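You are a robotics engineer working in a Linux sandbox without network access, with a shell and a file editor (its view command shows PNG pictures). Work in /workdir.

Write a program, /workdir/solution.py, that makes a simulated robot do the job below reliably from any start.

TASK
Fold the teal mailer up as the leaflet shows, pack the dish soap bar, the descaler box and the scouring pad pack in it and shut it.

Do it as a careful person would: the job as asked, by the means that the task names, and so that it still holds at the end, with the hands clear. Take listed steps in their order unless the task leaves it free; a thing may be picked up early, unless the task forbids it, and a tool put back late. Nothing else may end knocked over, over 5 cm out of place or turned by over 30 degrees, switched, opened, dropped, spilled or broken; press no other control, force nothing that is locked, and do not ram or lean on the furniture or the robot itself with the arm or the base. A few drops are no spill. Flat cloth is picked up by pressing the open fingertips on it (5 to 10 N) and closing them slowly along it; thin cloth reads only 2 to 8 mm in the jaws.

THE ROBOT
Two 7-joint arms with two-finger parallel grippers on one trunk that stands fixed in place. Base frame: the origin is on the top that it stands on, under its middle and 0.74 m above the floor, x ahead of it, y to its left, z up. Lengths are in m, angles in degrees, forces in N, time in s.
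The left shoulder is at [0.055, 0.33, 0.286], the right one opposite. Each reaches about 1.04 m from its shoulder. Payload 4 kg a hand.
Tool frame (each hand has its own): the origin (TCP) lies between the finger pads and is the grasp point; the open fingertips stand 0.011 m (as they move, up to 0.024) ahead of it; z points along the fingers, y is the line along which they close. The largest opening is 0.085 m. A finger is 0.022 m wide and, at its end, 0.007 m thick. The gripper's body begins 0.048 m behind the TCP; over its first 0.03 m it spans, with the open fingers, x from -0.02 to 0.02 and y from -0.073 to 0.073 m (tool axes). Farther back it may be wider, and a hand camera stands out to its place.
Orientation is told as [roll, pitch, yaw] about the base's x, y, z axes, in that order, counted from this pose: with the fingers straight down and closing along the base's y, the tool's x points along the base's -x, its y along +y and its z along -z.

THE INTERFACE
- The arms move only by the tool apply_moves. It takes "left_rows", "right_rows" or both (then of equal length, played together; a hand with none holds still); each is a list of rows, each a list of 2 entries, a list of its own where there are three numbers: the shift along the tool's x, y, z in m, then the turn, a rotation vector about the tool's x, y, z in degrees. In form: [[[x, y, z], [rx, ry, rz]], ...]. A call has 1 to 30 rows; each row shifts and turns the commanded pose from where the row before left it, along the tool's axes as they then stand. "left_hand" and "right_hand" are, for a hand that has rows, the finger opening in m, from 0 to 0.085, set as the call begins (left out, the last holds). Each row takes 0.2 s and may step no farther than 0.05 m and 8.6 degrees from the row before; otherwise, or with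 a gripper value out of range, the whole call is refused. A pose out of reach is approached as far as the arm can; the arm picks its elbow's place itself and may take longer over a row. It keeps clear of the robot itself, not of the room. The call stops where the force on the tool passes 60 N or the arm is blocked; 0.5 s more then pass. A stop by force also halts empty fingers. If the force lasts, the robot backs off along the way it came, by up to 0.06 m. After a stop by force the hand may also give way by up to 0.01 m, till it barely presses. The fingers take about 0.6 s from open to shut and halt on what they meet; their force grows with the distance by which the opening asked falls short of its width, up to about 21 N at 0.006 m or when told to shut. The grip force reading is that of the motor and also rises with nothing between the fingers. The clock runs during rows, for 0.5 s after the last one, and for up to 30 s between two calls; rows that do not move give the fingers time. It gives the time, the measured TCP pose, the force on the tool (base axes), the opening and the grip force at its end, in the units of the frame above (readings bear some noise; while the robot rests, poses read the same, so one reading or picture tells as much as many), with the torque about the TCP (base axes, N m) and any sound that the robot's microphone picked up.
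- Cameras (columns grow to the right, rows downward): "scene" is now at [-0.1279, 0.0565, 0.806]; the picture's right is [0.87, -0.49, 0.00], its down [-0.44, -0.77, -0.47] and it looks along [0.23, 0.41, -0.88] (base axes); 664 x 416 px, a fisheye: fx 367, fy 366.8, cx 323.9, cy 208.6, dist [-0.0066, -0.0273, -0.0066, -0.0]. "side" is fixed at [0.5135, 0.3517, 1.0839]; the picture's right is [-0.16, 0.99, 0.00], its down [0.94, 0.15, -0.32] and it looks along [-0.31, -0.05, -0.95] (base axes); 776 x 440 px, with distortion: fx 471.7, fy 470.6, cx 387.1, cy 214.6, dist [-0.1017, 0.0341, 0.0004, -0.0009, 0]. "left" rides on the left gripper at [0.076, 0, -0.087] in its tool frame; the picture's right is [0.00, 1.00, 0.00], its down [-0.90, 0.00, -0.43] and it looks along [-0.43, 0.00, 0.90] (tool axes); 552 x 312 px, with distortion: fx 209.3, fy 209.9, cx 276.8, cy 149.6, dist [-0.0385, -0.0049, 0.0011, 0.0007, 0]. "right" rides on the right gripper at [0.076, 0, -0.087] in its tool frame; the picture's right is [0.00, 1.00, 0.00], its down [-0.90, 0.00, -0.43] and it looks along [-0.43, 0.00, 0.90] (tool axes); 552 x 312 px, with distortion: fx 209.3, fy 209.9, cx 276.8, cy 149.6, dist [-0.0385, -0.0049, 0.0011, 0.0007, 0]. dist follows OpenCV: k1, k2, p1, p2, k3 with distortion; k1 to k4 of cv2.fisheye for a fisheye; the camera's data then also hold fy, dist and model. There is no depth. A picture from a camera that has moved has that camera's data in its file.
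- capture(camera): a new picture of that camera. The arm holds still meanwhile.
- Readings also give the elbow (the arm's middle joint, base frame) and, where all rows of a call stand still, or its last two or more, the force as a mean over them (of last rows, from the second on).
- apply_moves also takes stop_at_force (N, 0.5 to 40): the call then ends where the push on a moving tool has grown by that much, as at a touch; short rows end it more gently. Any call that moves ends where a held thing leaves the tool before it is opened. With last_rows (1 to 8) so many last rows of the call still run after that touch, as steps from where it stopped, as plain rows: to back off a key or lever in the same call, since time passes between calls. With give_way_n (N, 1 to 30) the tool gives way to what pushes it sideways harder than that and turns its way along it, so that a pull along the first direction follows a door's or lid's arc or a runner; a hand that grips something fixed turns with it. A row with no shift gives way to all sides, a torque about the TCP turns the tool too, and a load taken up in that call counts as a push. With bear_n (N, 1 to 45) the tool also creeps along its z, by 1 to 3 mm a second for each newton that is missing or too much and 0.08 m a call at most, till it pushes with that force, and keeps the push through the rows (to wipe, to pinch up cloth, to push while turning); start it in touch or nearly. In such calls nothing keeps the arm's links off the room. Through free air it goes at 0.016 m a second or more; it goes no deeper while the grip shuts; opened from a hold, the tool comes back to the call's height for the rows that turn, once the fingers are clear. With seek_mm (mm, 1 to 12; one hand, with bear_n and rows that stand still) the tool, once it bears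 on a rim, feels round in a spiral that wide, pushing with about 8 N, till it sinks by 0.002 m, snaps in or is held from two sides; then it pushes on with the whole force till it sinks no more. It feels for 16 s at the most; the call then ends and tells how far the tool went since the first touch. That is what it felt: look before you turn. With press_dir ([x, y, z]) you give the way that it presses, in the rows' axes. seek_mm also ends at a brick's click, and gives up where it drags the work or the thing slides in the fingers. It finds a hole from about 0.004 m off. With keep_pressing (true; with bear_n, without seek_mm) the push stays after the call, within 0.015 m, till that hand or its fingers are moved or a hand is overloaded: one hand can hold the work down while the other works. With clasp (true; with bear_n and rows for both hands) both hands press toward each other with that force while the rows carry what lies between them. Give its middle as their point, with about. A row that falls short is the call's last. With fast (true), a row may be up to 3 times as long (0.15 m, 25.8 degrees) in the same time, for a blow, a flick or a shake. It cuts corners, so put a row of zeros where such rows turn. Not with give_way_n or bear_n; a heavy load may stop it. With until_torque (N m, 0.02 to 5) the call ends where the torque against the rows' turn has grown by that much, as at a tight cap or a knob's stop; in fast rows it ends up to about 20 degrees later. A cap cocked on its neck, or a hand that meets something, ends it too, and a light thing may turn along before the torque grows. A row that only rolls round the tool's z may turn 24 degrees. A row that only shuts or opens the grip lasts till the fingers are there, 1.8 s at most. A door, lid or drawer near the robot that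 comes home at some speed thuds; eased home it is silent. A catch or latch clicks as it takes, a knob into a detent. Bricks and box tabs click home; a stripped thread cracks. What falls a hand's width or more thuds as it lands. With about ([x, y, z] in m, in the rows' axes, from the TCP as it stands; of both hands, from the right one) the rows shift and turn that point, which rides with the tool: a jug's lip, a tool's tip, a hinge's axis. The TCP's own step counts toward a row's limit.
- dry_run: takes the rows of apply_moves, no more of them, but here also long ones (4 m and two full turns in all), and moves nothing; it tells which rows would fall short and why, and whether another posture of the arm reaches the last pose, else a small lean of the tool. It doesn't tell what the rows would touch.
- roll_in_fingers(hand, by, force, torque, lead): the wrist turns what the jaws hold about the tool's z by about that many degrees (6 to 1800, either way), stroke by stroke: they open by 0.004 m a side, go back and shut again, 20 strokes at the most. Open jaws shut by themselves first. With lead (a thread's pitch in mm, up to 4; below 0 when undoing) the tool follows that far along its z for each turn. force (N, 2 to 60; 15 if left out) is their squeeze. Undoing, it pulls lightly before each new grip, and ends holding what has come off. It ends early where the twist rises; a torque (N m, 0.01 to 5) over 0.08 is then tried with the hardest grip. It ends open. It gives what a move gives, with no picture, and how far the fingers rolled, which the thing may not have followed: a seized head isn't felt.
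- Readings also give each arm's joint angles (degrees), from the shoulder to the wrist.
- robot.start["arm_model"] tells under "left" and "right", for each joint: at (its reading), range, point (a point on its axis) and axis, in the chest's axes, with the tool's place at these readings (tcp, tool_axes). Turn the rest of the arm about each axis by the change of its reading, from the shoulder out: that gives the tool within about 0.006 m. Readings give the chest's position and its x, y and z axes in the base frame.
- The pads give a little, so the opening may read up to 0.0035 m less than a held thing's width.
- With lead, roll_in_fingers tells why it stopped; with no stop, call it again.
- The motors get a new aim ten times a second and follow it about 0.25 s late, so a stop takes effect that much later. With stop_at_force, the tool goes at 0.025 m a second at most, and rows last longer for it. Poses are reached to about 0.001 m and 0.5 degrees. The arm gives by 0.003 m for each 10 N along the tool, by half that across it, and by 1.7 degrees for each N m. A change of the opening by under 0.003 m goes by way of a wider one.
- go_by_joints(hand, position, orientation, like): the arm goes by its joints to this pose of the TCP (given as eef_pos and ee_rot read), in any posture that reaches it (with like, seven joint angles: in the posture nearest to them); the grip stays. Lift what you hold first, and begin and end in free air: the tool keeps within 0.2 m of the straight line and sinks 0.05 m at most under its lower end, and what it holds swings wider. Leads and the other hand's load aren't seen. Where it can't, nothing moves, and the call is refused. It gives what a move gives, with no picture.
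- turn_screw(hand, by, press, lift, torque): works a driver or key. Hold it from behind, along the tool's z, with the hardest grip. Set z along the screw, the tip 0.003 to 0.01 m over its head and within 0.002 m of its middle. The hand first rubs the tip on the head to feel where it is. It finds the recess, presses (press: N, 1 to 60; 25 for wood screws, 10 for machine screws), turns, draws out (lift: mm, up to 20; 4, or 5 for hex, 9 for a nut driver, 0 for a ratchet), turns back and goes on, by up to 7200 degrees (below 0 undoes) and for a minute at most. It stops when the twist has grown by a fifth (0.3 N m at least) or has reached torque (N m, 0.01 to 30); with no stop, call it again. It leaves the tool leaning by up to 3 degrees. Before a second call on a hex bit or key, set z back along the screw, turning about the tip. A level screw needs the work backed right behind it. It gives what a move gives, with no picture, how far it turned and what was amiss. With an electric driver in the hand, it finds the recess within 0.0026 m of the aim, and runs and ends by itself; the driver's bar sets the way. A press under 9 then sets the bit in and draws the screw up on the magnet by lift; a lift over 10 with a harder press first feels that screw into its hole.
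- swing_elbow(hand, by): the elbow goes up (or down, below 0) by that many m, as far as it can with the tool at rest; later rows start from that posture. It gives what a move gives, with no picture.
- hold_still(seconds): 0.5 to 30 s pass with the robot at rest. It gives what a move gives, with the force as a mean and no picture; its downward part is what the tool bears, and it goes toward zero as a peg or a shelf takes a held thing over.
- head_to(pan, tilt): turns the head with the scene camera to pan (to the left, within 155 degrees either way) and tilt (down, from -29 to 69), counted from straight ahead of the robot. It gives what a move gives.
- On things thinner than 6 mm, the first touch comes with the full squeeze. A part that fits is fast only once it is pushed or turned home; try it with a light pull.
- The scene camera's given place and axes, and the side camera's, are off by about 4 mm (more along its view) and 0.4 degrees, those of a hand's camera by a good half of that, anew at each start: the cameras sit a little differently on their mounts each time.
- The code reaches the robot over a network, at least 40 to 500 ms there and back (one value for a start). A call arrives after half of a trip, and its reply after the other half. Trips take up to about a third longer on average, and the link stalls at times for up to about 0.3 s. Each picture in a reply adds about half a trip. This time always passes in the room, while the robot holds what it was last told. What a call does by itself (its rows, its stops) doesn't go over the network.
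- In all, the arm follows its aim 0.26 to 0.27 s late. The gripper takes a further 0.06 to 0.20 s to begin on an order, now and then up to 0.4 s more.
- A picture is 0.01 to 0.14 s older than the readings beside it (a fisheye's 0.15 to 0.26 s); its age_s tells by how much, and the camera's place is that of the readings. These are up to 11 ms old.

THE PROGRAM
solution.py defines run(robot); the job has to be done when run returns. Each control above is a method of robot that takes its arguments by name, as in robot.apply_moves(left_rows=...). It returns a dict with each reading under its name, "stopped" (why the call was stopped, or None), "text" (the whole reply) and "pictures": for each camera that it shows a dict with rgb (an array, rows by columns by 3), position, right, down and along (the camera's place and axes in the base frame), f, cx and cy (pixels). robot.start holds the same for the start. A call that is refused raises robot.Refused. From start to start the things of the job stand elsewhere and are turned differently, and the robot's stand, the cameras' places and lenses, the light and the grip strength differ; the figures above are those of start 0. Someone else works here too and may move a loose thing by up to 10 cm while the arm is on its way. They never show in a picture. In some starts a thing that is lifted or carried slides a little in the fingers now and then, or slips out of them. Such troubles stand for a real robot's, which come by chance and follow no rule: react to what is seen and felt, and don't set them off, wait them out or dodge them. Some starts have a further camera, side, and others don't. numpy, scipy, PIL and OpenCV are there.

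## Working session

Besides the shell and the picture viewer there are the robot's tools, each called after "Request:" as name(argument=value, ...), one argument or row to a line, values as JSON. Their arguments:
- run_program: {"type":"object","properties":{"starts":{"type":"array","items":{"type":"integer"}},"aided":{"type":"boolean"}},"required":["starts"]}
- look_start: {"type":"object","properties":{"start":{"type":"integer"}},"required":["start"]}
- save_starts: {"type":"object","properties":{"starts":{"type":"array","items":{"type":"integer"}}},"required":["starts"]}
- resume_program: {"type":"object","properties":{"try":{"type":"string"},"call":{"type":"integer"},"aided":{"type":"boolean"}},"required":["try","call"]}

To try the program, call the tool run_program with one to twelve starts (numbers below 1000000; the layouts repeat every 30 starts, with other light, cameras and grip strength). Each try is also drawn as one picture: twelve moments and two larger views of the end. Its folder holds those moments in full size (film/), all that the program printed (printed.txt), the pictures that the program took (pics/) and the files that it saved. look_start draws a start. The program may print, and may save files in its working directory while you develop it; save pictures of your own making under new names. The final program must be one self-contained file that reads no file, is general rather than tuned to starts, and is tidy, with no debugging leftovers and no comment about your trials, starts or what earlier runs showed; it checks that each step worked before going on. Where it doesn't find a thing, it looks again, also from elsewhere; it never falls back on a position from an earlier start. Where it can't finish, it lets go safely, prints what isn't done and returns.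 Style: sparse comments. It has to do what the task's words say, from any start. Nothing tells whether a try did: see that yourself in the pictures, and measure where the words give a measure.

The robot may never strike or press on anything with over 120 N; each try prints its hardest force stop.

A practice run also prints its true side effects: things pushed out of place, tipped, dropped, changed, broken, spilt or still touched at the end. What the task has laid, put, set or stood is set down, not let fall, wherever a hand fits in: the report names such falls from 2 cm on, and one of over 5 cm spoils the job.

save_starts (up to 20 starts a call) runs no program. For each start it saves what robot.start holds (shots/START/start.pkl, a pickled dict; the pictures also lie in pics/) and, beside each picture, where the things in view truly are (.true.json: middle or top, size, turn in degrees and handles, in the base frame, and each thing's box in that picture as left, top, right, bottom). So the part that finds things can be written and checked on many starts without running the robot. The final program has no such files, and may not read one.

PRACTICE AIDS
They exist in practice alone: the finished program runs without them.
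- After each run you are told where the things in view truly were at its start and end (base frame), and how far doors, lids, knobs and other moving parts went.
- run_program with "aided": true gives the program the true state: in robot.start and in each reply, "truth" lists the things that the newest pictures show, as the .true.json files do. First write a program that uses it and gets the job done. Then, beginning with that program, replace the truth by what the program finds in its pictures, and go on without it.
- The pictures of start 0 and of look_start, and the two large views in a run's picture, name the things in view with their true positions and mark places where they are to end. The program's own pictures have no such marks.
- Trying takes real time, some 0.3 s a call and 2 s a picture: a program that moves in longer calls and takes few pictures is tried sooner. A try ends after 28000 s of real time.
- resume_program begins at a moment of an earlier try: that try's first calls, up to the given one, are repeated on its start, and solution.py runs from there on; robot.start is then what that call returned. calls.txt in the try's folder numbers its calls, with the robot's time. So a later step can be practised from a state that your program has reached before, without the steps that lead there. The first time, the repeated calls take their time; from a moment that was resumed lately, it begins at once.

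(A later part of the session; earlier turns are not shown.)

View /workdir/a.png

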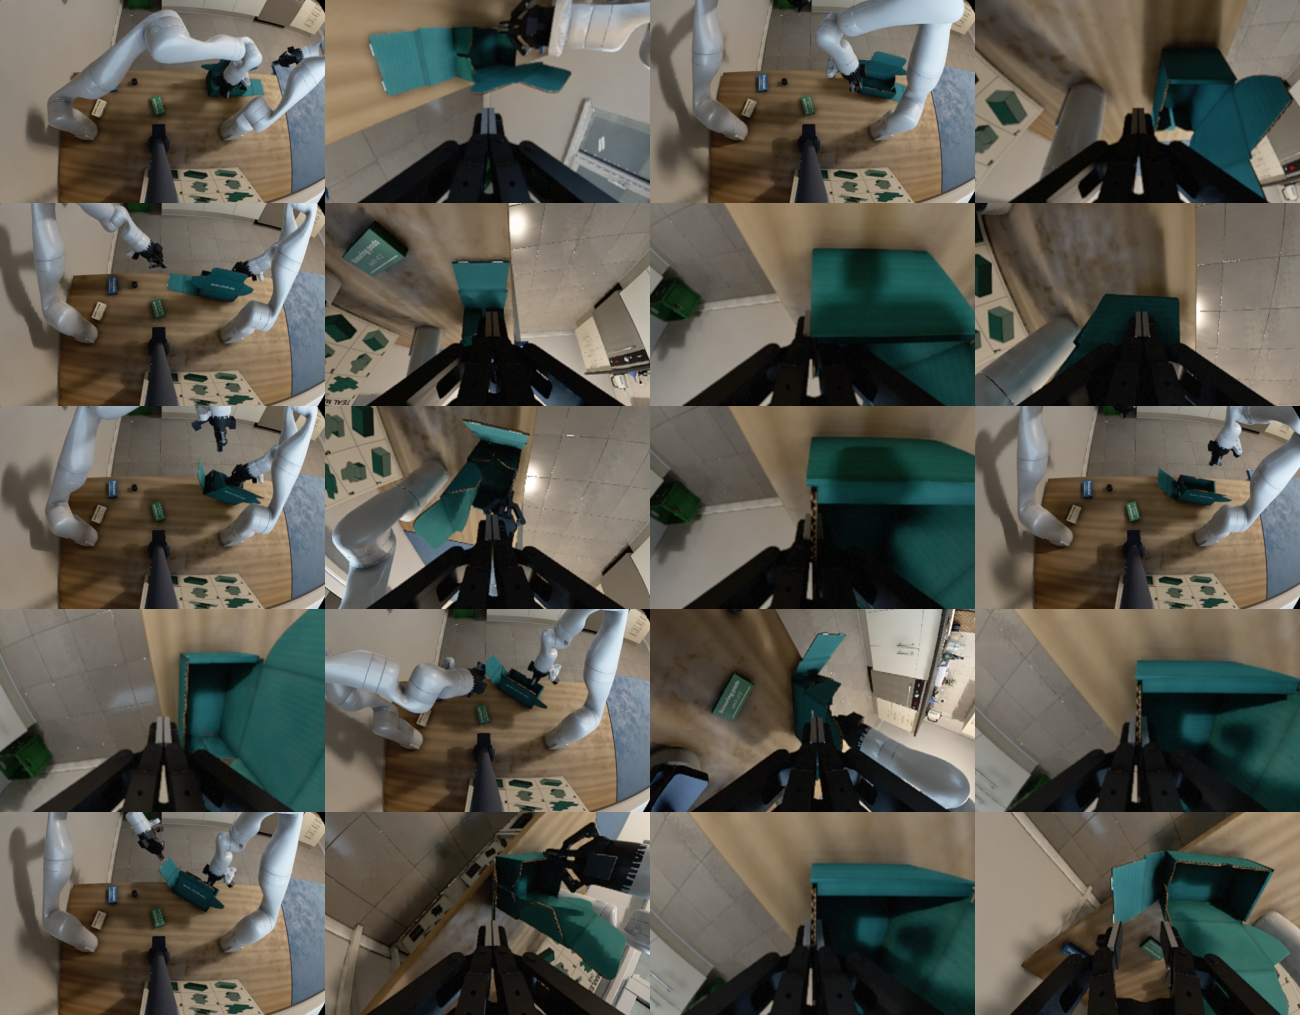

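```bash
cd /workdir; wc src/*.py; ls runs | tail -15
```

```text
  506  2750 22392 src/a_core.py
  317  2133 17322 src/a_sight.py
  427  2528 23148 src/b_plan.py
  557  3594 30098 src/c_steps.py
 1807 11005 92960 total
079_start145
079_start146
079_start149
080_start150
080_start151
080_start152
080_start153
080_start154
080_start155
080_start156
080_start157
080_start160
080_start162
080_start164
080_start165
```

```bash
cd /workdir; cat src/c_steps.py
```

```text
# ---------------------------------------------------------------- the steps, as poses in the mailer's frame

def panel(name, folds):
    return Mailer(ORIGIN, folds).frames()[name]


def pushing(out, aside, tilt, turn, w, z, lean, high=0):
    """Shut fingers that lean towards the heading out and push the other way with their narrow side, so high above the tip."""
    way, across = vec(cos(out), sin(out)), np.abs(vec(sin(out), cos(out)))
    return hand_at((*(w * way + aside * across), z), lean * way + tilt * across, out + turn, (-0.011 * cos(turn), 0, TIP - high / 1000))


def wall_path(sv, lean, *style):
    """Pushes the front or back wall far past square, and lets it come back. The front one is first scooped up."""
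    def arc(fold):
        return 52.5 + 57 * cos(fold) + 1.5 * sin(fold), 1.5 + 57 * sin(fold) - 1.5 * cos(fold), np.interp(fold, [50, 100, 140], leans)

    leans = (max(20, lean), lean, lean) if sv < 0 else (55, 35, lean)
    rise = [arc(a) for a in range(50, 95, 10)]
    if sv < 0:
        rise = [(145, 30, 35, 16), (145, -8, 35, 16), (123, -9, 35, 16)]
        rise += [(52.5 + 70.5 * cos(a), 72 * sin(a), max(35 - a / 3, lean), 16) for a in range(0, 95, 10)]
    return [np.array([pushing(90 * sv, *style, *stop) for stop in stops])
            for stops in (rise + [arc(a) for a in range(100, 141, 8)], map(arc, (125, 110, 90, 70, 55)))]


def swung(u, camera, fold, r):
    return hand_at((u, 52.5 + r * cos(fold), 1.5 + r * sin(fold)), (0, np.interp(fold, [60, 90, 150], [30, 0, -24])), camera)


def back_path(u, camera):
    """Scoops the overhanging tuck up, lifts it and swings it over the front."""
    under = hand_at([(u, v, z) for v, z in ((305, 8), (305, -20), (286, -20), (278, 0), (268, 45), (262, 60))],
                    (0, 35), camera, (0, -0.03 * cos(camera), 0.019))
    return (under, np.array([swung(u, camera, a, 199) for a in range(25, 91, 13)]),
            np.array([swung(u, camera, a, 205) for a in np.linspace(90, 138, 7)]))


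def ear_path(s, sv, ear, wall, give, camera):
    """Pushes an ear far past square, so that it springs back to square. Low and rising at first, or its corner digs in."""
    def pose(fold, r=37, out=0):
        z, lean = np.interp(fold, [5, 60, 100], [17, 31, 28]), np.interp(fold, [5, 45], [52.5, 58])
        tilt, aside = np.interp(fold, [0, 40, 90, 150], [wall, 89, 89, give]), sv * np.interp(fold, [0, 60, 90, 140], [12, 0, 0, -8])
        normal = vec(s * sin(fold), sv * cos(fold), 0)
        point = vec(s * (90 + out + r * cos(fold)), sv * (52.5 + z * cos(tilt) / sin(tilt) - r * sin(fold)), z)
        return poke(point + 1.5 * normal, normal, (lean * s * cos(aside), lean * sin(aside)), camera)

    return (np.array([pose(ear - 22, 42, out=45), pose(ear - 22, 42)] + [pose(a) for a in np.linspace(ear - 5, 160, 15)]),
            np.array([pose(110), pose(75), pose(75, out=70)]))


def side_path(s, turn):
    """Reaches under a side's raised end, stands the outer wall up, rolls the inner one in and withdraws."""
    def pull(w, z, lean):
        return hand_at((s * w, -10, z), (s * lean, -14), 90 - 90 * s + turn, (0.011 * cos(turn), 0, TIP))

    rise = [(w, z, 35, 16) for w, z in ((265, 45), (265, 28), (238, 28), (236, 38), (229, 56), (220, 73), (206, 91), (190, 105))]
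    stand = [(w, z, 30) for w, z in ((160, 100), (135, 86), (112, 91), (93.4, 93.5))]
    stand = [pushing(90 - 90 * s, -15, 0, turn, *stop) for stop in rise + stand]
    roll = [pull(*p) for p in ((104, 110, 15), (80, 114, 8), (62, 100, 0), (48, 80, 0), (54, 58, 0), (65, 38, -4),
                               (76, 30, -7), (79, 28, -8))]
    return tuple(map(np.array, (stand, roll, [roll[5], roll[4], pull(52, 80, 0), pull(60, 115, 0)])))


def upright_paths(s):
    """Ways to push the back wall upright from behind."""
    return np.array([[poke((s * 48, v, 55), vec(0, 1, 0), (0, 40), camera) for v in (115, 52.5)] for camera in (90, 0, 180)])


def ear_holds(s):
    """Pinches of an open back ear, which keep the back wall upright while a fingertip bears on the flat side."""
    return np.array([hand_at((118 * s, 52.5, 4.5 + 11 * sin(lean)), (lean * s, 0), 90 - 90 * s) for lean in (40, 45)])


def lock_path(s):
    """Straddles the half rolled side with open fingers and goes down over it."""
    return np.array([hand_at((s * w, -4, z), (s * lean, lean / 4 - 12), 270, (0, -s * 0.025, 0.021))
                     for w, z, lean in ((175, 56, 38), (140, 56, 38), (97, 56, 30), (97, 50, 10), (115, 36, 0), (115, 14, 0))])


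def tuck_grip(folds, u, slant, camera):
    return panel("tuck", folds) @ frame((u / 1000, 0.247, 0), rot([0, 0, -slant])) @ hand_at(ORIGIN, (0, 90), camera)


def open_path(lid, tuck, *grip):
    """Takes the upright lid over backwards by its tuck, which creases that, and lets both come to rest."""
    return [np.array([tuck_grip({"back": 86, "lid": lid, "tuck": tuck}, *grip) for lid, tuck in angles])
            for angles in (np.linspace((lid, tuck), (-105, 132), 20), np.linspace((-105, 132), (-58, 72), 7))]


def wing_path(s, folds, camera):
    def pose(fold, r=46):
        normal = vec(s * sin(fold), 0, -cos(fold))
        return poke(vec(s * (82 + r * cos(fold)), 185, r * sin(fold)) + 1.5 * normal, normal, (s * 50, 20), camera)

    sheet = panel("lid", folds)
    return (sheet @ np.array([pose(-20, 90), pose(-40, 62)] + [pose(a) for a in np.linspace(-20, 175, 16)]),
            sheet @ np.array([pose(130), pose(100), pose(75, 50), pose(65, 90)]))


def shut_path(lid, tuck, camera, width=0.06):
    """Open fingers ride on the lid's front corner and lead the tuck in; then the rear one presses the lid home."""
    def on(name, v, lid, tuck=0):
        return 1000 * apply(panel(name, {"back": 87, "lid": lid, "tuck": tuck}), [[0.03, v / 1000, -0.0015]])[0]

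    def finger(rear):
        return (0, (1 if rear else -1) * -cos(camera) * (width / 2 + 0.001), 0.019)

    def astride(lid, tuck):
        front = on("tuck", 269, lid, tuck)
        rear = on("lid", 227 + 42 * cos(tuck) - np.sqrt((1000 * width) ** 2 - (42 * sin(tuck)) ** 2), lid)
        return hand_at(front, (0, min(40, -heading((rear - front)[1:]))), camera, finger(False))

    half = max(35, lid + 3)
    bending = [(lid + (half - lid) * t, tuck + (112 - tuck) * sin(90 * t)) for t in np.linspace(0, 1, 7)]
    lead = [astride(*folds) for folds in [(lid - 15, tuck), *bending, *np.linspace((half, 112), (63, 110), 4)[1:]]]
    press = [hand_at(on("lid", v, lid), (0, lean), camera, finger(True))
             for v, lid, lean in ((170, 68, -8), (179, 68, 8), (179, 69, 33), (179, 80, 22), (179, 90, 11), (179, 96, 9))]
    return np.array([frame([0, 0.02 * (lid < 0), 0.03]) @ lead[0], *lead]), np.array(press)


def braces():
    """Ways to keep the mailer from sliding forward under the closing lid."""
    poses = np.array([poke((12, -54, 30), vec(0, -1, 0), (lean * cos(way), lean * sin(way)), way + turn)
                      for lean in (46, 58) for way in range(-150, -29, 20) for turn in (90, 180, 270)])
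    return poses[clearance_to_points(apply(poses, HAND[:, :3]), Mailer(ORIGIN, {"front": 90}).cloud(), 2) > 0.003]


GRASPS = np.array([hand_at((-0.4 * lean, 0, 3 + 11 * abs(sin(lean))), (lean, 0), 0, (0, 0, 0.022))
                   for lean in (0, 7, -7, 14, -14, 24, -24, 35, -35, 45, -45)])
HOVER = frame([0, 0, -0.08])


def wall_folds(name, angle, ear):
    return {name: angle, (name + " ear", 1): ear, (name + " ear", -1): ear}


def side_folds(s, *angles):
    return {(name, s): angle for name, angle in zip(("side", "top", "inner"), angles)}


class Job(Bench):
    def push_wall(self, hand, push, withdraw, sv):
        self.reach(hand, push)
        self.trace(hand, push, 0.01)
        self.arms.wait(hand, 20, bear_n=14, press_dir=(vec(0, -sv * sin(35), -cos(35)) @ push[-1, :3, :3]).tolist())
        self.note("over", "scene")
        self.trace(hand, withdraw)

    def raise_front(self):
        paths = [wall_path(-1, lean, 35 * s, tilt * s, turn) for lean, tilt in ((0, 0), (0, 20), (28, 0), (28, 15))
                 for s in (1, -1) for turn in (0, 180)]
        shapes = [{"front": a} for a in range(10, 150, 15)]
        hand, (pick,), hold = self.set_up([[np.vstack(path) for path in paths]], pressing([(-65, 38, 3), (65, 38, 3)], shapes),
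                                          shapes, lambda places: True, flat=True)
        self.hold_down(other(hand), hold)
        self.push_wall(hand, *paths[pick], -1)

    def raise_back(self):
        arms, folds = self.arms, self.mailer.folds
        grips = [(u, camera) for u in (0, -45, 45) for camera in (0, 180)]
        pushes = [wall_path(1, 0, u, tilt, 0) for u, tilt in ((0, 0), (-45, 0), (45, 0), (-45, -20), (45, 20))]
        shapes = [{"front": 86, "back": a, "lid": 10} for a in range(2, 150, 8)]
        holds = pressing([(-158, 0, 3), (158, 0, 3)], shapes)
        hand, picks, hold = self.set_up(
            [[np.vstack(back_path(*grip)) for grip in grips], [np.vstack(path) for path in pushes]], holds, shapes,
            lambda places: self.beyond(apply(lying(places), [(-0.055, 0.262, 0), (0.055, 0.262, 0)])).min(-1) > 0)
        (u, camera), (under, lift, over) = grips[picks[0]], back_path(*grips[picks[0]])
        self.hold_down(other(hand), hold)
        if folds["back"] < 58:
            if folds["back"] + folds["lid"] < 20:
                self.reach(hand, np.vstack([under, lift, over]), 0.06)
                if not self.trace(hand, under[1:3], 0.004, stop_at_force=6):
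                    raise Trouble("no way under the tuck")
                self.trace(hand, under[3:], 0.01)
                self.grip_card(hand)
            else:
                lift = lift[-1:]
                self.pinch(hand, np.vstack([[tuck_grip(folds, u, 0, camera)], over]))
            self.trace(hand, [*lift, *over], 0.03, 5)
            arms.wait(hand, 8)
            self.note("pulled", "scene")
            self.trace(hand, over[::-1], 0.02)
            arms.wait(hand, 3, 0.04)
            arms.back_off(hand, 0.062)
            self.mailer = self.mailer.bent({"back": 73, "lid": 3, "tuck": -8})
        self.push_wall(hand, *pushes[picks[1]], 1)

    def set_up_held(self, *stages, shapes=({},)):
        hand, picks, _ = self.set_up([[np.vstack(path) for path in stage] for stage in stages], HANDLES, shapes)
        return hand, [stage[i] for stage, i in zip(stages, picks)]

    def fold_ears(self, s):
        back, front = (min(self.mailer.folds[name, s], -10) for name in ("back ear", "front ear"))
        hand, paths = self.set_up_held([ear_path(s, 1, back, self.mailer.folds["back"], 82, camera) for camera in (270, 90)],
                                       [ear_path(s, -1, front, 90, 90, 270)])
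        for name, (push, withdraw) in zip(("back ear", "front ear"), paths):
            if self.mailer.folds[name, s] < 60:
                self.reach(hand, push)
                if not self.trace(hand, push, 0.015, 8, stop_at_force=9):
                    self.trace(hand, push[4::-1])
                    raise Trouble(f"the {name} jams")
                self.arms.wait(hand, 8)
                self.trace(hand, withdraw, 0.02)
                self.mailer = self.mailer.bent({(name, s): 90})

    def roll_side(self, s):
        hand, ((stand, roll, withdraw),) = self.set_up_held([side_path(s, turn) for turn in (0, 180)], shapes=[{("side", s): 10}])
        self.reach(hand, np.vstack([stand, roll]))
        level = np.linalg.inv(self.mailer.frame) @ self.arms.aim[self.holder]
        self.trace(hand, stand[:2], 0.01)
        edge = frame([-s * 0.0934, 0, 0])
        self.trace(self.holder, [edge @ frame(ORIGIN, rot([0, -7 * s, 0])) @ np.linalg.inv(edge) @ level] * 2, angle=2)
        self.note("tilted", hand)
        self.trace(hand, stand[2:3], 0.01)
        self.trace(self.holder, [level], angle=2)
        self.trace(hand, stand[3:8], 0.01)
        self.note("lifted", "scene")
        self.trace(hand, stand[8:], 0.01)
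        self.arms.wait(hand, 5)
        self.note("stood", "scene")
        self.trace(hand, roll, 0.01, 4)
        self.arms.wait(hand, 8)
        self.note("rolled", hand)
        self.trace(hand, withdraw)

    def hold_by_ear(self, hand, hold):
        self.let_go()
        self.pinch(hand, [hold], (0, 0.009, 0))
        self.holder, self.hold = hand, hold
        self.mailer = self.mailer.bent({"back": 88}, 5)
        for grip in (0.008, 0):
            self.arms.wait(hand, 7, grip, bear_n=14, keep_pressing=True, press_dir=(-hold[2, :3]).tolist())

    def lock_side(self, s):
        """The tabs latch only with the back wall upright, and until one side is locked it takes a hand to keep it so."""
        arms, lock, uprights = self.arms, lock_path(s), upright_paths(s)
        if self.mailer.folds["back ear", -s] < 45 and len(self.failed) % 3 < 2:
            hand, _, hold = self.set_up([[lock]], ear_holds(-s))
            self.hold_by_ear(other(hand), hold)
        else:
            hand, (pick, _), _ = self.set_up([uprights, [lock]], HANDLES)
            self.reach(hand, uprights[pick])
            self.trace(hand, uprights[pick], 0.006)
            arms.wait(hand)
            self.trace(hand, uprights[pick, :1])
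            self.mailer = self.mailer.bent({"back": 86}, 5)
        self.press_side(hand, lock)

    def press_side(self, hand, lock):
        arms = self.arms
        self.reach(hand, lock, 0.05)
        self.trace(hand, lock[1:-1], 0.01, 4)
        arms.wait(hand, 4, 0.018)
        clicks = arms.clicks
        self.trace(hand, lock[-1:], 0.005)
        for push, grip in ((6, None), (6, 0.008), (6, None), (18, None), (32, None), (43, None)):
            along = self.mailer.axes[:, 0]
            centred = frame(0.0004 * (arms.force(hand) @ along) * along) @ arms.aim[hand]
            arms.play(hand, [centred] * 10, grip, bear_n=push)
            self.note("g%.1f z%.1f" % (arms.opening(hand) * 1000, arms.pose(hand)[2, 3] * 1000 - 24), *["scene"][:grip is not None])
            if arms.clicks > clicks or push > 6 and arms.opening(hand) > 0.0105:
                break
        arms.wait(hand, 3, 0.025)
        arms.ease(hand)
        arms.back_off(hand, 0.08)

    def awkwardness(self, s):
        """What it would cost to begin with this side."""
        rolling = self.plan([[np.vstack(side_path(s, turn)) for turn in (0, 180)]], HANDLES, [{("side", s): 10}])
        return min(rolling.cost, 500) + min(self.plan([[lock_path(s)]], ear_holds(-s)).cost, 500)

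    def open_lid(self):
        arms, folds = self.arms, self.mailer.folds
        paths = [open_path(folds["lid"], folds["tuck"], u, slant, camera)
                 for u, slant in ((-45, -20), (0, 0), (45, 20)) for camera in (0, 180)]
        hand, ((over, back),) = self.set_up_held(paths, shapes=[{"lid": -100, "tuck": 100}])
        self.pinch(hand, np.vstack([over, back]))
        self.trace(hand, over)
        arms.wait(hand, 10)
        self.trace(hand, back)
        arms.wait(hand, 3, 0.05)
        arms.back_off(hand, 0.062)
< truncated lines 286-288 >
...thing, and the grasp that each is."""
        holds = np.repeat(GRASPS[-GRASPS[:, 2, 2] > cos(lean)], 2, 0)
        poses = lying(self.things[name].place + vec(0, 0, np.resize([0, 180], len(holds)))) @ holds
        fits = self.room_to_grasp(hand, poses, name) > 0
        return poses[fits], holds[fits]

    def room_to_grasp(self, hand, poses, name):
        points = self.obstacles(name)
        centres, room = self.arms.shape(hand, np.stack([poses @ HOVER, poses], -3))
        tips = apply(poses, [(0, 0.033, 0.01), (0, -0.033, 0.01)])
        return np.min([room.min(-1), clearance_to_points(centres, points, 4).min(-1), clearance_to_points(tips, points),
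                       clearance_to_points(tips, POSTS) - 0.04], 0)

    def find_again(self, hand, name, tolerance):
        """Tells how a thing, seen from near by, is displaced from where it was thought to be."""
        expected = self.things[name].place
        if not self.find(name, [self.view("scene"), self.view(hand)]):
            raise Trouble(f"the {name} has gone")
        moved = self.things[name].place - expected
        moved[2] = wrap(2 * moved[2]) / 2
        if norm(moved * [1, 1, 0.001]) > tolerance:
            raise Trouble(f"the {name} is not where it was")
        return lying(expected + moved) @ np.linalg.inv(lying(expected))

    def grasp(self, hand, name, path):
        arms = self.arms
        self.come(hand, np.array([path[0] @ HOVER, *path]), 0.066)
        arms.approach(hand, path[0] @ HOVER, 0.066)
        pose = self.find_again(hand, name, 0.02) @ path[0]
        arms.follow(hand, [pose @ frame([0, 0, -0.03])], 0.02)
        arms.follow(hand, [pose], 0.005, stop_at_force=5)
        if arms.aim[hand][2, 3] > pose[2, 3] + 0.005:
            raise Trouble(f"the fingers met something above the {name}")
        arms.wait(hand, 4, 0)
        if abs(arms.opening(hand) - GOODS[name][1]) > 0.008:
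            raise Trouble(f"the fingers did not get hold of the {name}")

    def take(self, hand, name, path):
        """Picks a thing up and carries it along a path."""
        self.grasp(hand, name, path)
        del self.things[name]
        self.arms.shift(hand, 0.012 * UP)
        self.arms.follow(hand, path[1:-1], 0.022, 8)

    def set_down(self, hand, name, pose):
        arms = self.arms
        arms.follow(hand, [frame(-0.004 * UP) @ pose], 0.002, stop_at_force=3)
        if not arms.holds(hand):
            raise Trouble(f"the {name} slipped out of the fingers")
        arms.wait(hand, 3, arms.opening(hand) + 0.013)
        arms.back_off(hand, 0.1)

    def ways_to_rake(self, name):
        """Yields cost, hand, path and whether it pulls by an end or pushes with a fingertip."""
        thing, points = self.things[name], self.obstacles(name)
        taken = cKDTree(np.vstack([self.mailer.cloud(above=-1), self.clutter(name)]))
        both_ways = lying(thing.place + [0 * UP, 180 * UP])[:, None]
        pulls = np.concatenate([both_ways @ frame([end, 0, 0]) @ GRASPS for end in (0.034, -0.034)]).reshape(-1, 4, 4)
        for side, length in np.ndindex(4, 5):
            out = vec(cos(90 * side), sin(90 * side), 0)
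            way = thing.frame[:3, :3] @ out * -(0.06 + 0.04 * length)
            swept = thing.cloud() + np.linspace(0 * way, way, 6)[:, None]
            gaps = np.array([taken.query(swept)[0] - 0.012, norm(swept[..., None, :] - POSTS).min(-1) - 0.055, self.on_table(swept)]).min(-1)
            free = np.maximum(gaps, np.minimum(gaps - gaps[:, :1] + 0.008, 0.002))[:, 1:].min()
            awkward = np.min([cramped(self.room_to_grasp(hand, frame(way) @ both_ways @ GRASPS, name)) + 300 * GRASPS[:, 2, 2] for hand in HANDS])
            awkward = min(awkward, 500 * norm((thing.place + way)[:2] - (0.3, 0.15)))
            pushes = thing.frame @ pointing([out * (500 * thing.size + 17) + 3 * UP], (15, 27, 38, 48), 20)[1 - side % 2::2]
            pushes[:, 2, 3] += np.abs(pushes[:, 2, :2]) @ [0.011, 0.005]
            pushes[:, :3, 3] += np.outer(0.022 * np.minimum(pushes[:, :3, 2] @ unit(way), 0), unit(way))
            for hand in HANDS:
                for starts, slack, space in ((pushes, 0.01, free), (pulls, 0, np.minimum(self.room_to_grasp(hand, pulls, name), free))):
                    paths = frame([0 * way, way + slack * unit(way)]) @ starts[:, None]
                    centres, room = self.arms.shape(hand, paths)
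                    cost = cramped(np.minimum(np.minimum(room, clearance_to_points(centres, points, 4 * (not slack))).min(-1), space)) + 20 * starts[:, 2, 2]
                    yield cost.min() + awkward + 3 * length, hand, paths[cost.argmin()], starts is pulls

    def rake(self, name):
        """Slides a thing that no hand can lift towards where one can."""
        arms = self.arms
        cost, hand, path, pull = min(self.ways_to_rake(name), key=lambda way: way[0])
        if cost == np.inf:
            raise NoRoom(f"no way to take the {name}")
        self.let_go()
        if pull:
            self.grasp(hand, name, path)
            arms.shift(hand, (path[1] - path[0])[:3, 3], 0.005, stop_at_force=8)
            self.set_down(hand, name, arms.aim[hand])
        else:
            self.come(hand, path)
            path = self.find_again(hand, name, 0.012) @ path
            arms.approach(hand, frame(0.025 * UP) @ path[0])
            arms.follow(hand, path, 0.005, stop_at_force=6)

    def move_aside(self, name):
        """Lays a thing where it is out of the mailer's way and easy to take."""
        self.let_go()
        thing = self.things[name]
        spots = vec(*np.meshgrid(np.arange(0, 0.7, 0.03), np.arange(-0.2, 0.7, 0.03), range(0, 360, 30))).reshape(-1, 3)
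        taken = np.vstack([self.mailer.cloud(above=-1), self.clutter(name)])
        spots = spots[(self.on_table(spots) > 0.07) & (cKDTree(taken[:, :2]).query(spots[:, :2])[0] > 0.08)]
        spots = spots[np.max([self.room_to_grasp(hand, lying(spots + turn * UP) @ GRASPS[0], name) for hand in HANDS for turn in (0, 180)], 0) > 0.02]
        shunned = self.things.get(self.wanted, self.mailer).place
        merit = -norm(spots[:, :2] - (0.3, 0)) if name == self.wanted else np.minimum(norm((spots - shunned)[:, :2]), 0.35 if self.wanted else 0.6)
        spots = spots[np.argsort(0.2 * norm((spots - thing.place)[:, :2]) - merit)]
        for hand in HANDS:
            for start, hold in zip(*self.ways_to_take(hand, name)):
                fits = spots[self.room_to_grasp(hand, lying(spots) @ hold, name) > 0.015][:60:5]
                i, path = self.haul_path(hand, [start] * len(fits), lying(fits) @ hold, name)
                if path is not None:
                    self.take(hand, name, path)
                    self.set_down(hand, name, path[-1])
                    self.things[name] = Thing(fits[i], thing.size)
                    return self.cleared.add(name)
        self.rake(name)

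    def pack(self, name):
        arms, thing, self.wanted = self.arms, self.things[name], name
        spot = frame(self.stack().size * UP, rot([0, 0, -90]))
        ways = {hand: self.ways_to_take(hand, name, 25) for hand in HANDS}
        for hand in sorted(HANDS, key=lambda h: ways[h][0][:, 2, 2].min(initial=0)):
            starts, holds = ways[hand]
            if len(holds):
                self.set_up([[frame([0.1 * UP, 0 * UP]) @ end for end in spot @ holds]], hands=[hand])
                i, path = self.haul_path(hand, starts, self.mailer.frame @ spot @ holds, name)
                if path is not None:
                    break
        else:
            return self.move_aside(name)
        self.let_go()
        self.take(hand, name, path)
        hold, good = self.see_held(hand, name, holds[i])
        self.see(carried=[good])
        end = spot @ hold
        for v in (0, -0.003, 0.003, -0.006, 0.006):
            self.trace(hand, [frame([0, v, 0.085 - spot[2, 3]]) @ end] * 2)
            self.trace(hand, [frame([0, v, 0.004]) @ end], 0.004, stop_at_force=3)
            if arms.aim[hand][2, 3] < end[2, 3] + 0.015:
                break
        else:
            arms.follow(hand, path[-2:0:-1], 0.03, 8)
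            raise Trouble(f"the {name} does not go into the mailer")
        arms.shift(hand, self.mailer.axes @ [0, 0.005, 0.001], 0.002)
        self.set_down(hand, name, self.mailer.frame @ frame([0, v + 0.005, 0]) @ end)

    def fold_wing(self, s):
        folds = self.mailer.folds
        paths = [wing_path(s, folds, camera) for camera in (0, 180)]
        holds = np.array([tuck_grip(folds, -s * 35, -s * slant, camera) for slant in (0, 15, 28) for camera in (0, 180)])
        hand, (pick,), hold = self.set_up([[np.vstack(path) for path in paths]], holds)
        push, withdraw = paths[pick]
        self.let_go()
        self.pinch(other(hand), [hold])
        self.holder, self.hold = other(hand), hold
        self.reach(hand, push)
        self.trace(hand, push, 0.012, 8)
        self.arms.wait(hand, 10)
        self.trace(hand, withdraw, 0.02)

    def shut(self):
        arms, lid, tuck = self.arms, self.mailer.folds["lid"], self.mailer.folds["tuck"]
        paths = [shut_path(lid, tuck, camera) for camera in (0, 180)]
        if lid > 55 and tuck > 85:
            paths = [(press[2] @ frame([[0, 0, -0.02], ORIGIN]), press[2:]) for _, press in paths]
        stages = [[np.vstack(path) for path in paths]]
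        stay = (lambda places: (self.mailer.distance(places) < 0.001) & (self.footing(places, 45, [-5]) > 0)) if lid > 0 else None
        try:
            hand, (pick,), hold = self.set_up(stages, braces(), suits=stay)
            self.let_go()
            self.brace(other(hand), hold)
        except NoRoom:
            hand, (pick,), _ = self.set_up(stages, suits=stay)
            self.let_go()
        lead, press = paths[pick]
        self.reach(hand, np.vstack([lead, press]), 0.06)
        self.trace(hand, lead, 0.008, 3)
        arms.wait(hand, 8)
        self.note("led", hand)
        self.trace(hand, press[:-3], 0.004, 4)
        self.note("turned", hand)
        self.trace(hand, press[-3:], 0.003, stop_at_force=10)
        arms.wait(hand, 15, bear_n=14)
        self.note("pressed %.4f" % (arms.pose(hand)[2, 3] - TIP), hand)
        arms.ease(hand)
        arms.shift(hand, 0.08 * UP, 0.008)
        self.let_go()

    def make_room(self):
        """Takes what lies nearest away from the good that is to be packed, or else from the mailer."""
        wanted = self.things.get(self.wanted)
        if wanted and norm((wanted.place - self.mailer.place)[:2]) < 0.45:
            return self.set_up([[HANDLES[1:2]]], suits=lambda places: norm((places - wanted.place)[..., :2]) > 0.48)
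        names = self.things.keys() & GOODS.keys() - self.cleared - {self.wanted}
        if not names:
            raise Trouble("there is no room for it")
        cloud = cKDTree(wanted.cloud() if wanted else self.mailer.cloud(above=-1))
        self.move_aside(min(names, key=lambda name: cloud.query(self.things[name].cloud())[0].min()))

    def attempt(self, act, wanted):
        try:
            act()
            self.mailer = self.mailer.bent(wanted)
        except NoRoom:
            self.make_room()

    def free_hands(self):
        self.manages(self.release, self.worker)
        self.manages(self.let_go)

    def do(self, what, act, done, *outcomes):
        """Acts and looks, till the step is done. The outcomes are the folds that may result, the wanted one first."""
        self.doing, self.failed, self.arms.barred, self.arms.clicks = what, [], [], 0
        wanted = outcomes[0] if outcomes else {}
        for attempt in range(11):
            went_well = self.manages(self.attempt, act, wanted)
            near = self.arms.pose(self.worker)[:3, 3] * [1, 1, 0]
            if not went_well:
                self.free_hands()
            if attempt in (4, 8):
                self.things.pop(self.wanted, None)
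            self.stand_back(self.worker, outcomes)
            self.survey(outcomes, first=[near])
            if done(self.mailer.folds):
                self.mailer = self.mailer.bent(wanted)
                return
            self.failed.append(self.mailer)
        raise Trouble("it failed again and again")

    def latched(self, s):
        """A side is locked if it clicked, or else if it has stayed square after two presses."""
        square = sum(mailer.folds["side", s] > 78 for mailer in [*self.failed[-1:], self.mailer])
        return square + self.arms.clicks >= 2

    def blank_is_free(self, folds=None):
        blank = cKDTree(self.mailer.cloud(above=-1))
        return all(blank.query(self.things[name].cloud())[0].min() > 0.006 for name in GOODS)

    def work(self):
        self.take_stock()
        if not self.blank_is_free():
            self.do("clearing the blank", self.make_room, self.blank_is_free)
        self.do("raising the front wall", self.raise_front, lambda folds: folds["front"] > 72,
                *(wall_folds("front", front, -front / 7) for front in (84, 45, 0)))
        self.do("raising the back wall", self.raise_back, lambda folds: folds["back"] > 68,
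                *(wall_folds("back", back, -back / 14) | {"lid": back / 30, "tuck": -back / 9} for back in (80, 45, 0)))
        self.mailer = self.mailer.bent({"back": 80}, 5)
        for s in sorted((1, -1), key=self.awkwardness):
            ears = ("back ear", s), ("front ear", s)
            flat, rolled, locked = side_folds(s, 0, 0, 0), side_folds(s, 50, 35, 60), side_folds(s, 90, 82, 97)
            self.do("folding the ears in", lambda: self.fold_ears(s), lambda folds: min(map(folds.get, ears)) > 60,
                    *(dict(zip(ears, angles)) for angles in ((88, 88), (88, -12), (-6, 88), (-6, -12))))
            self.do("rolling a side", lambda: self.roll_side(s), lambda folds: folds["side", s] > 30,
                    rolled, side_folds(s, 0, 0, 45), flat)
            self.do("locking a side", lambda: self.lock_side(s), lambda folds: self.latched(s), locked, rolled)
        self.do("creasing the tuck", self.open_lid, lambda folds: folds["lid"] < -35 and folds["tuck"] > 50,
                {"lid": -57, "tuck": 70}, {"lid": -20, "tuck": 30}, {"lid": 4, "tuck": -8})
        self.mailer = self.mailer.bent({"back": 83.5}, 0)
        for s in (1, -1):
            self.do("folding a wing in", lambda: self.fold_wing(s), lambda folds: folds["wing", s] > 75,
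                    {("wing", s): 94}, {("wing", s): 45}, {("wing", s): 0})
        for name in GOODS:
            self.do(f"packing the {name}", lambda: self.pack(name), lambda folds: name in self.packed)
        self.do("shutting the lid", self.shut, lambda folds: folds["lid"] > 85 and folds["tuck"] > 75,
                *({"back": 86 + lid / 20, "lid": lid, "tuck": tuck} for lid, tuck in ((92, 87), (62, 106), (46, 62), (22, 74), (-55, 71))))


def run(robot):
    job = Job(robot)
    if not job.manages(job.work):
        job.free_hands()
        print(f"Not done: {job.doing} and the steps after it.")
```

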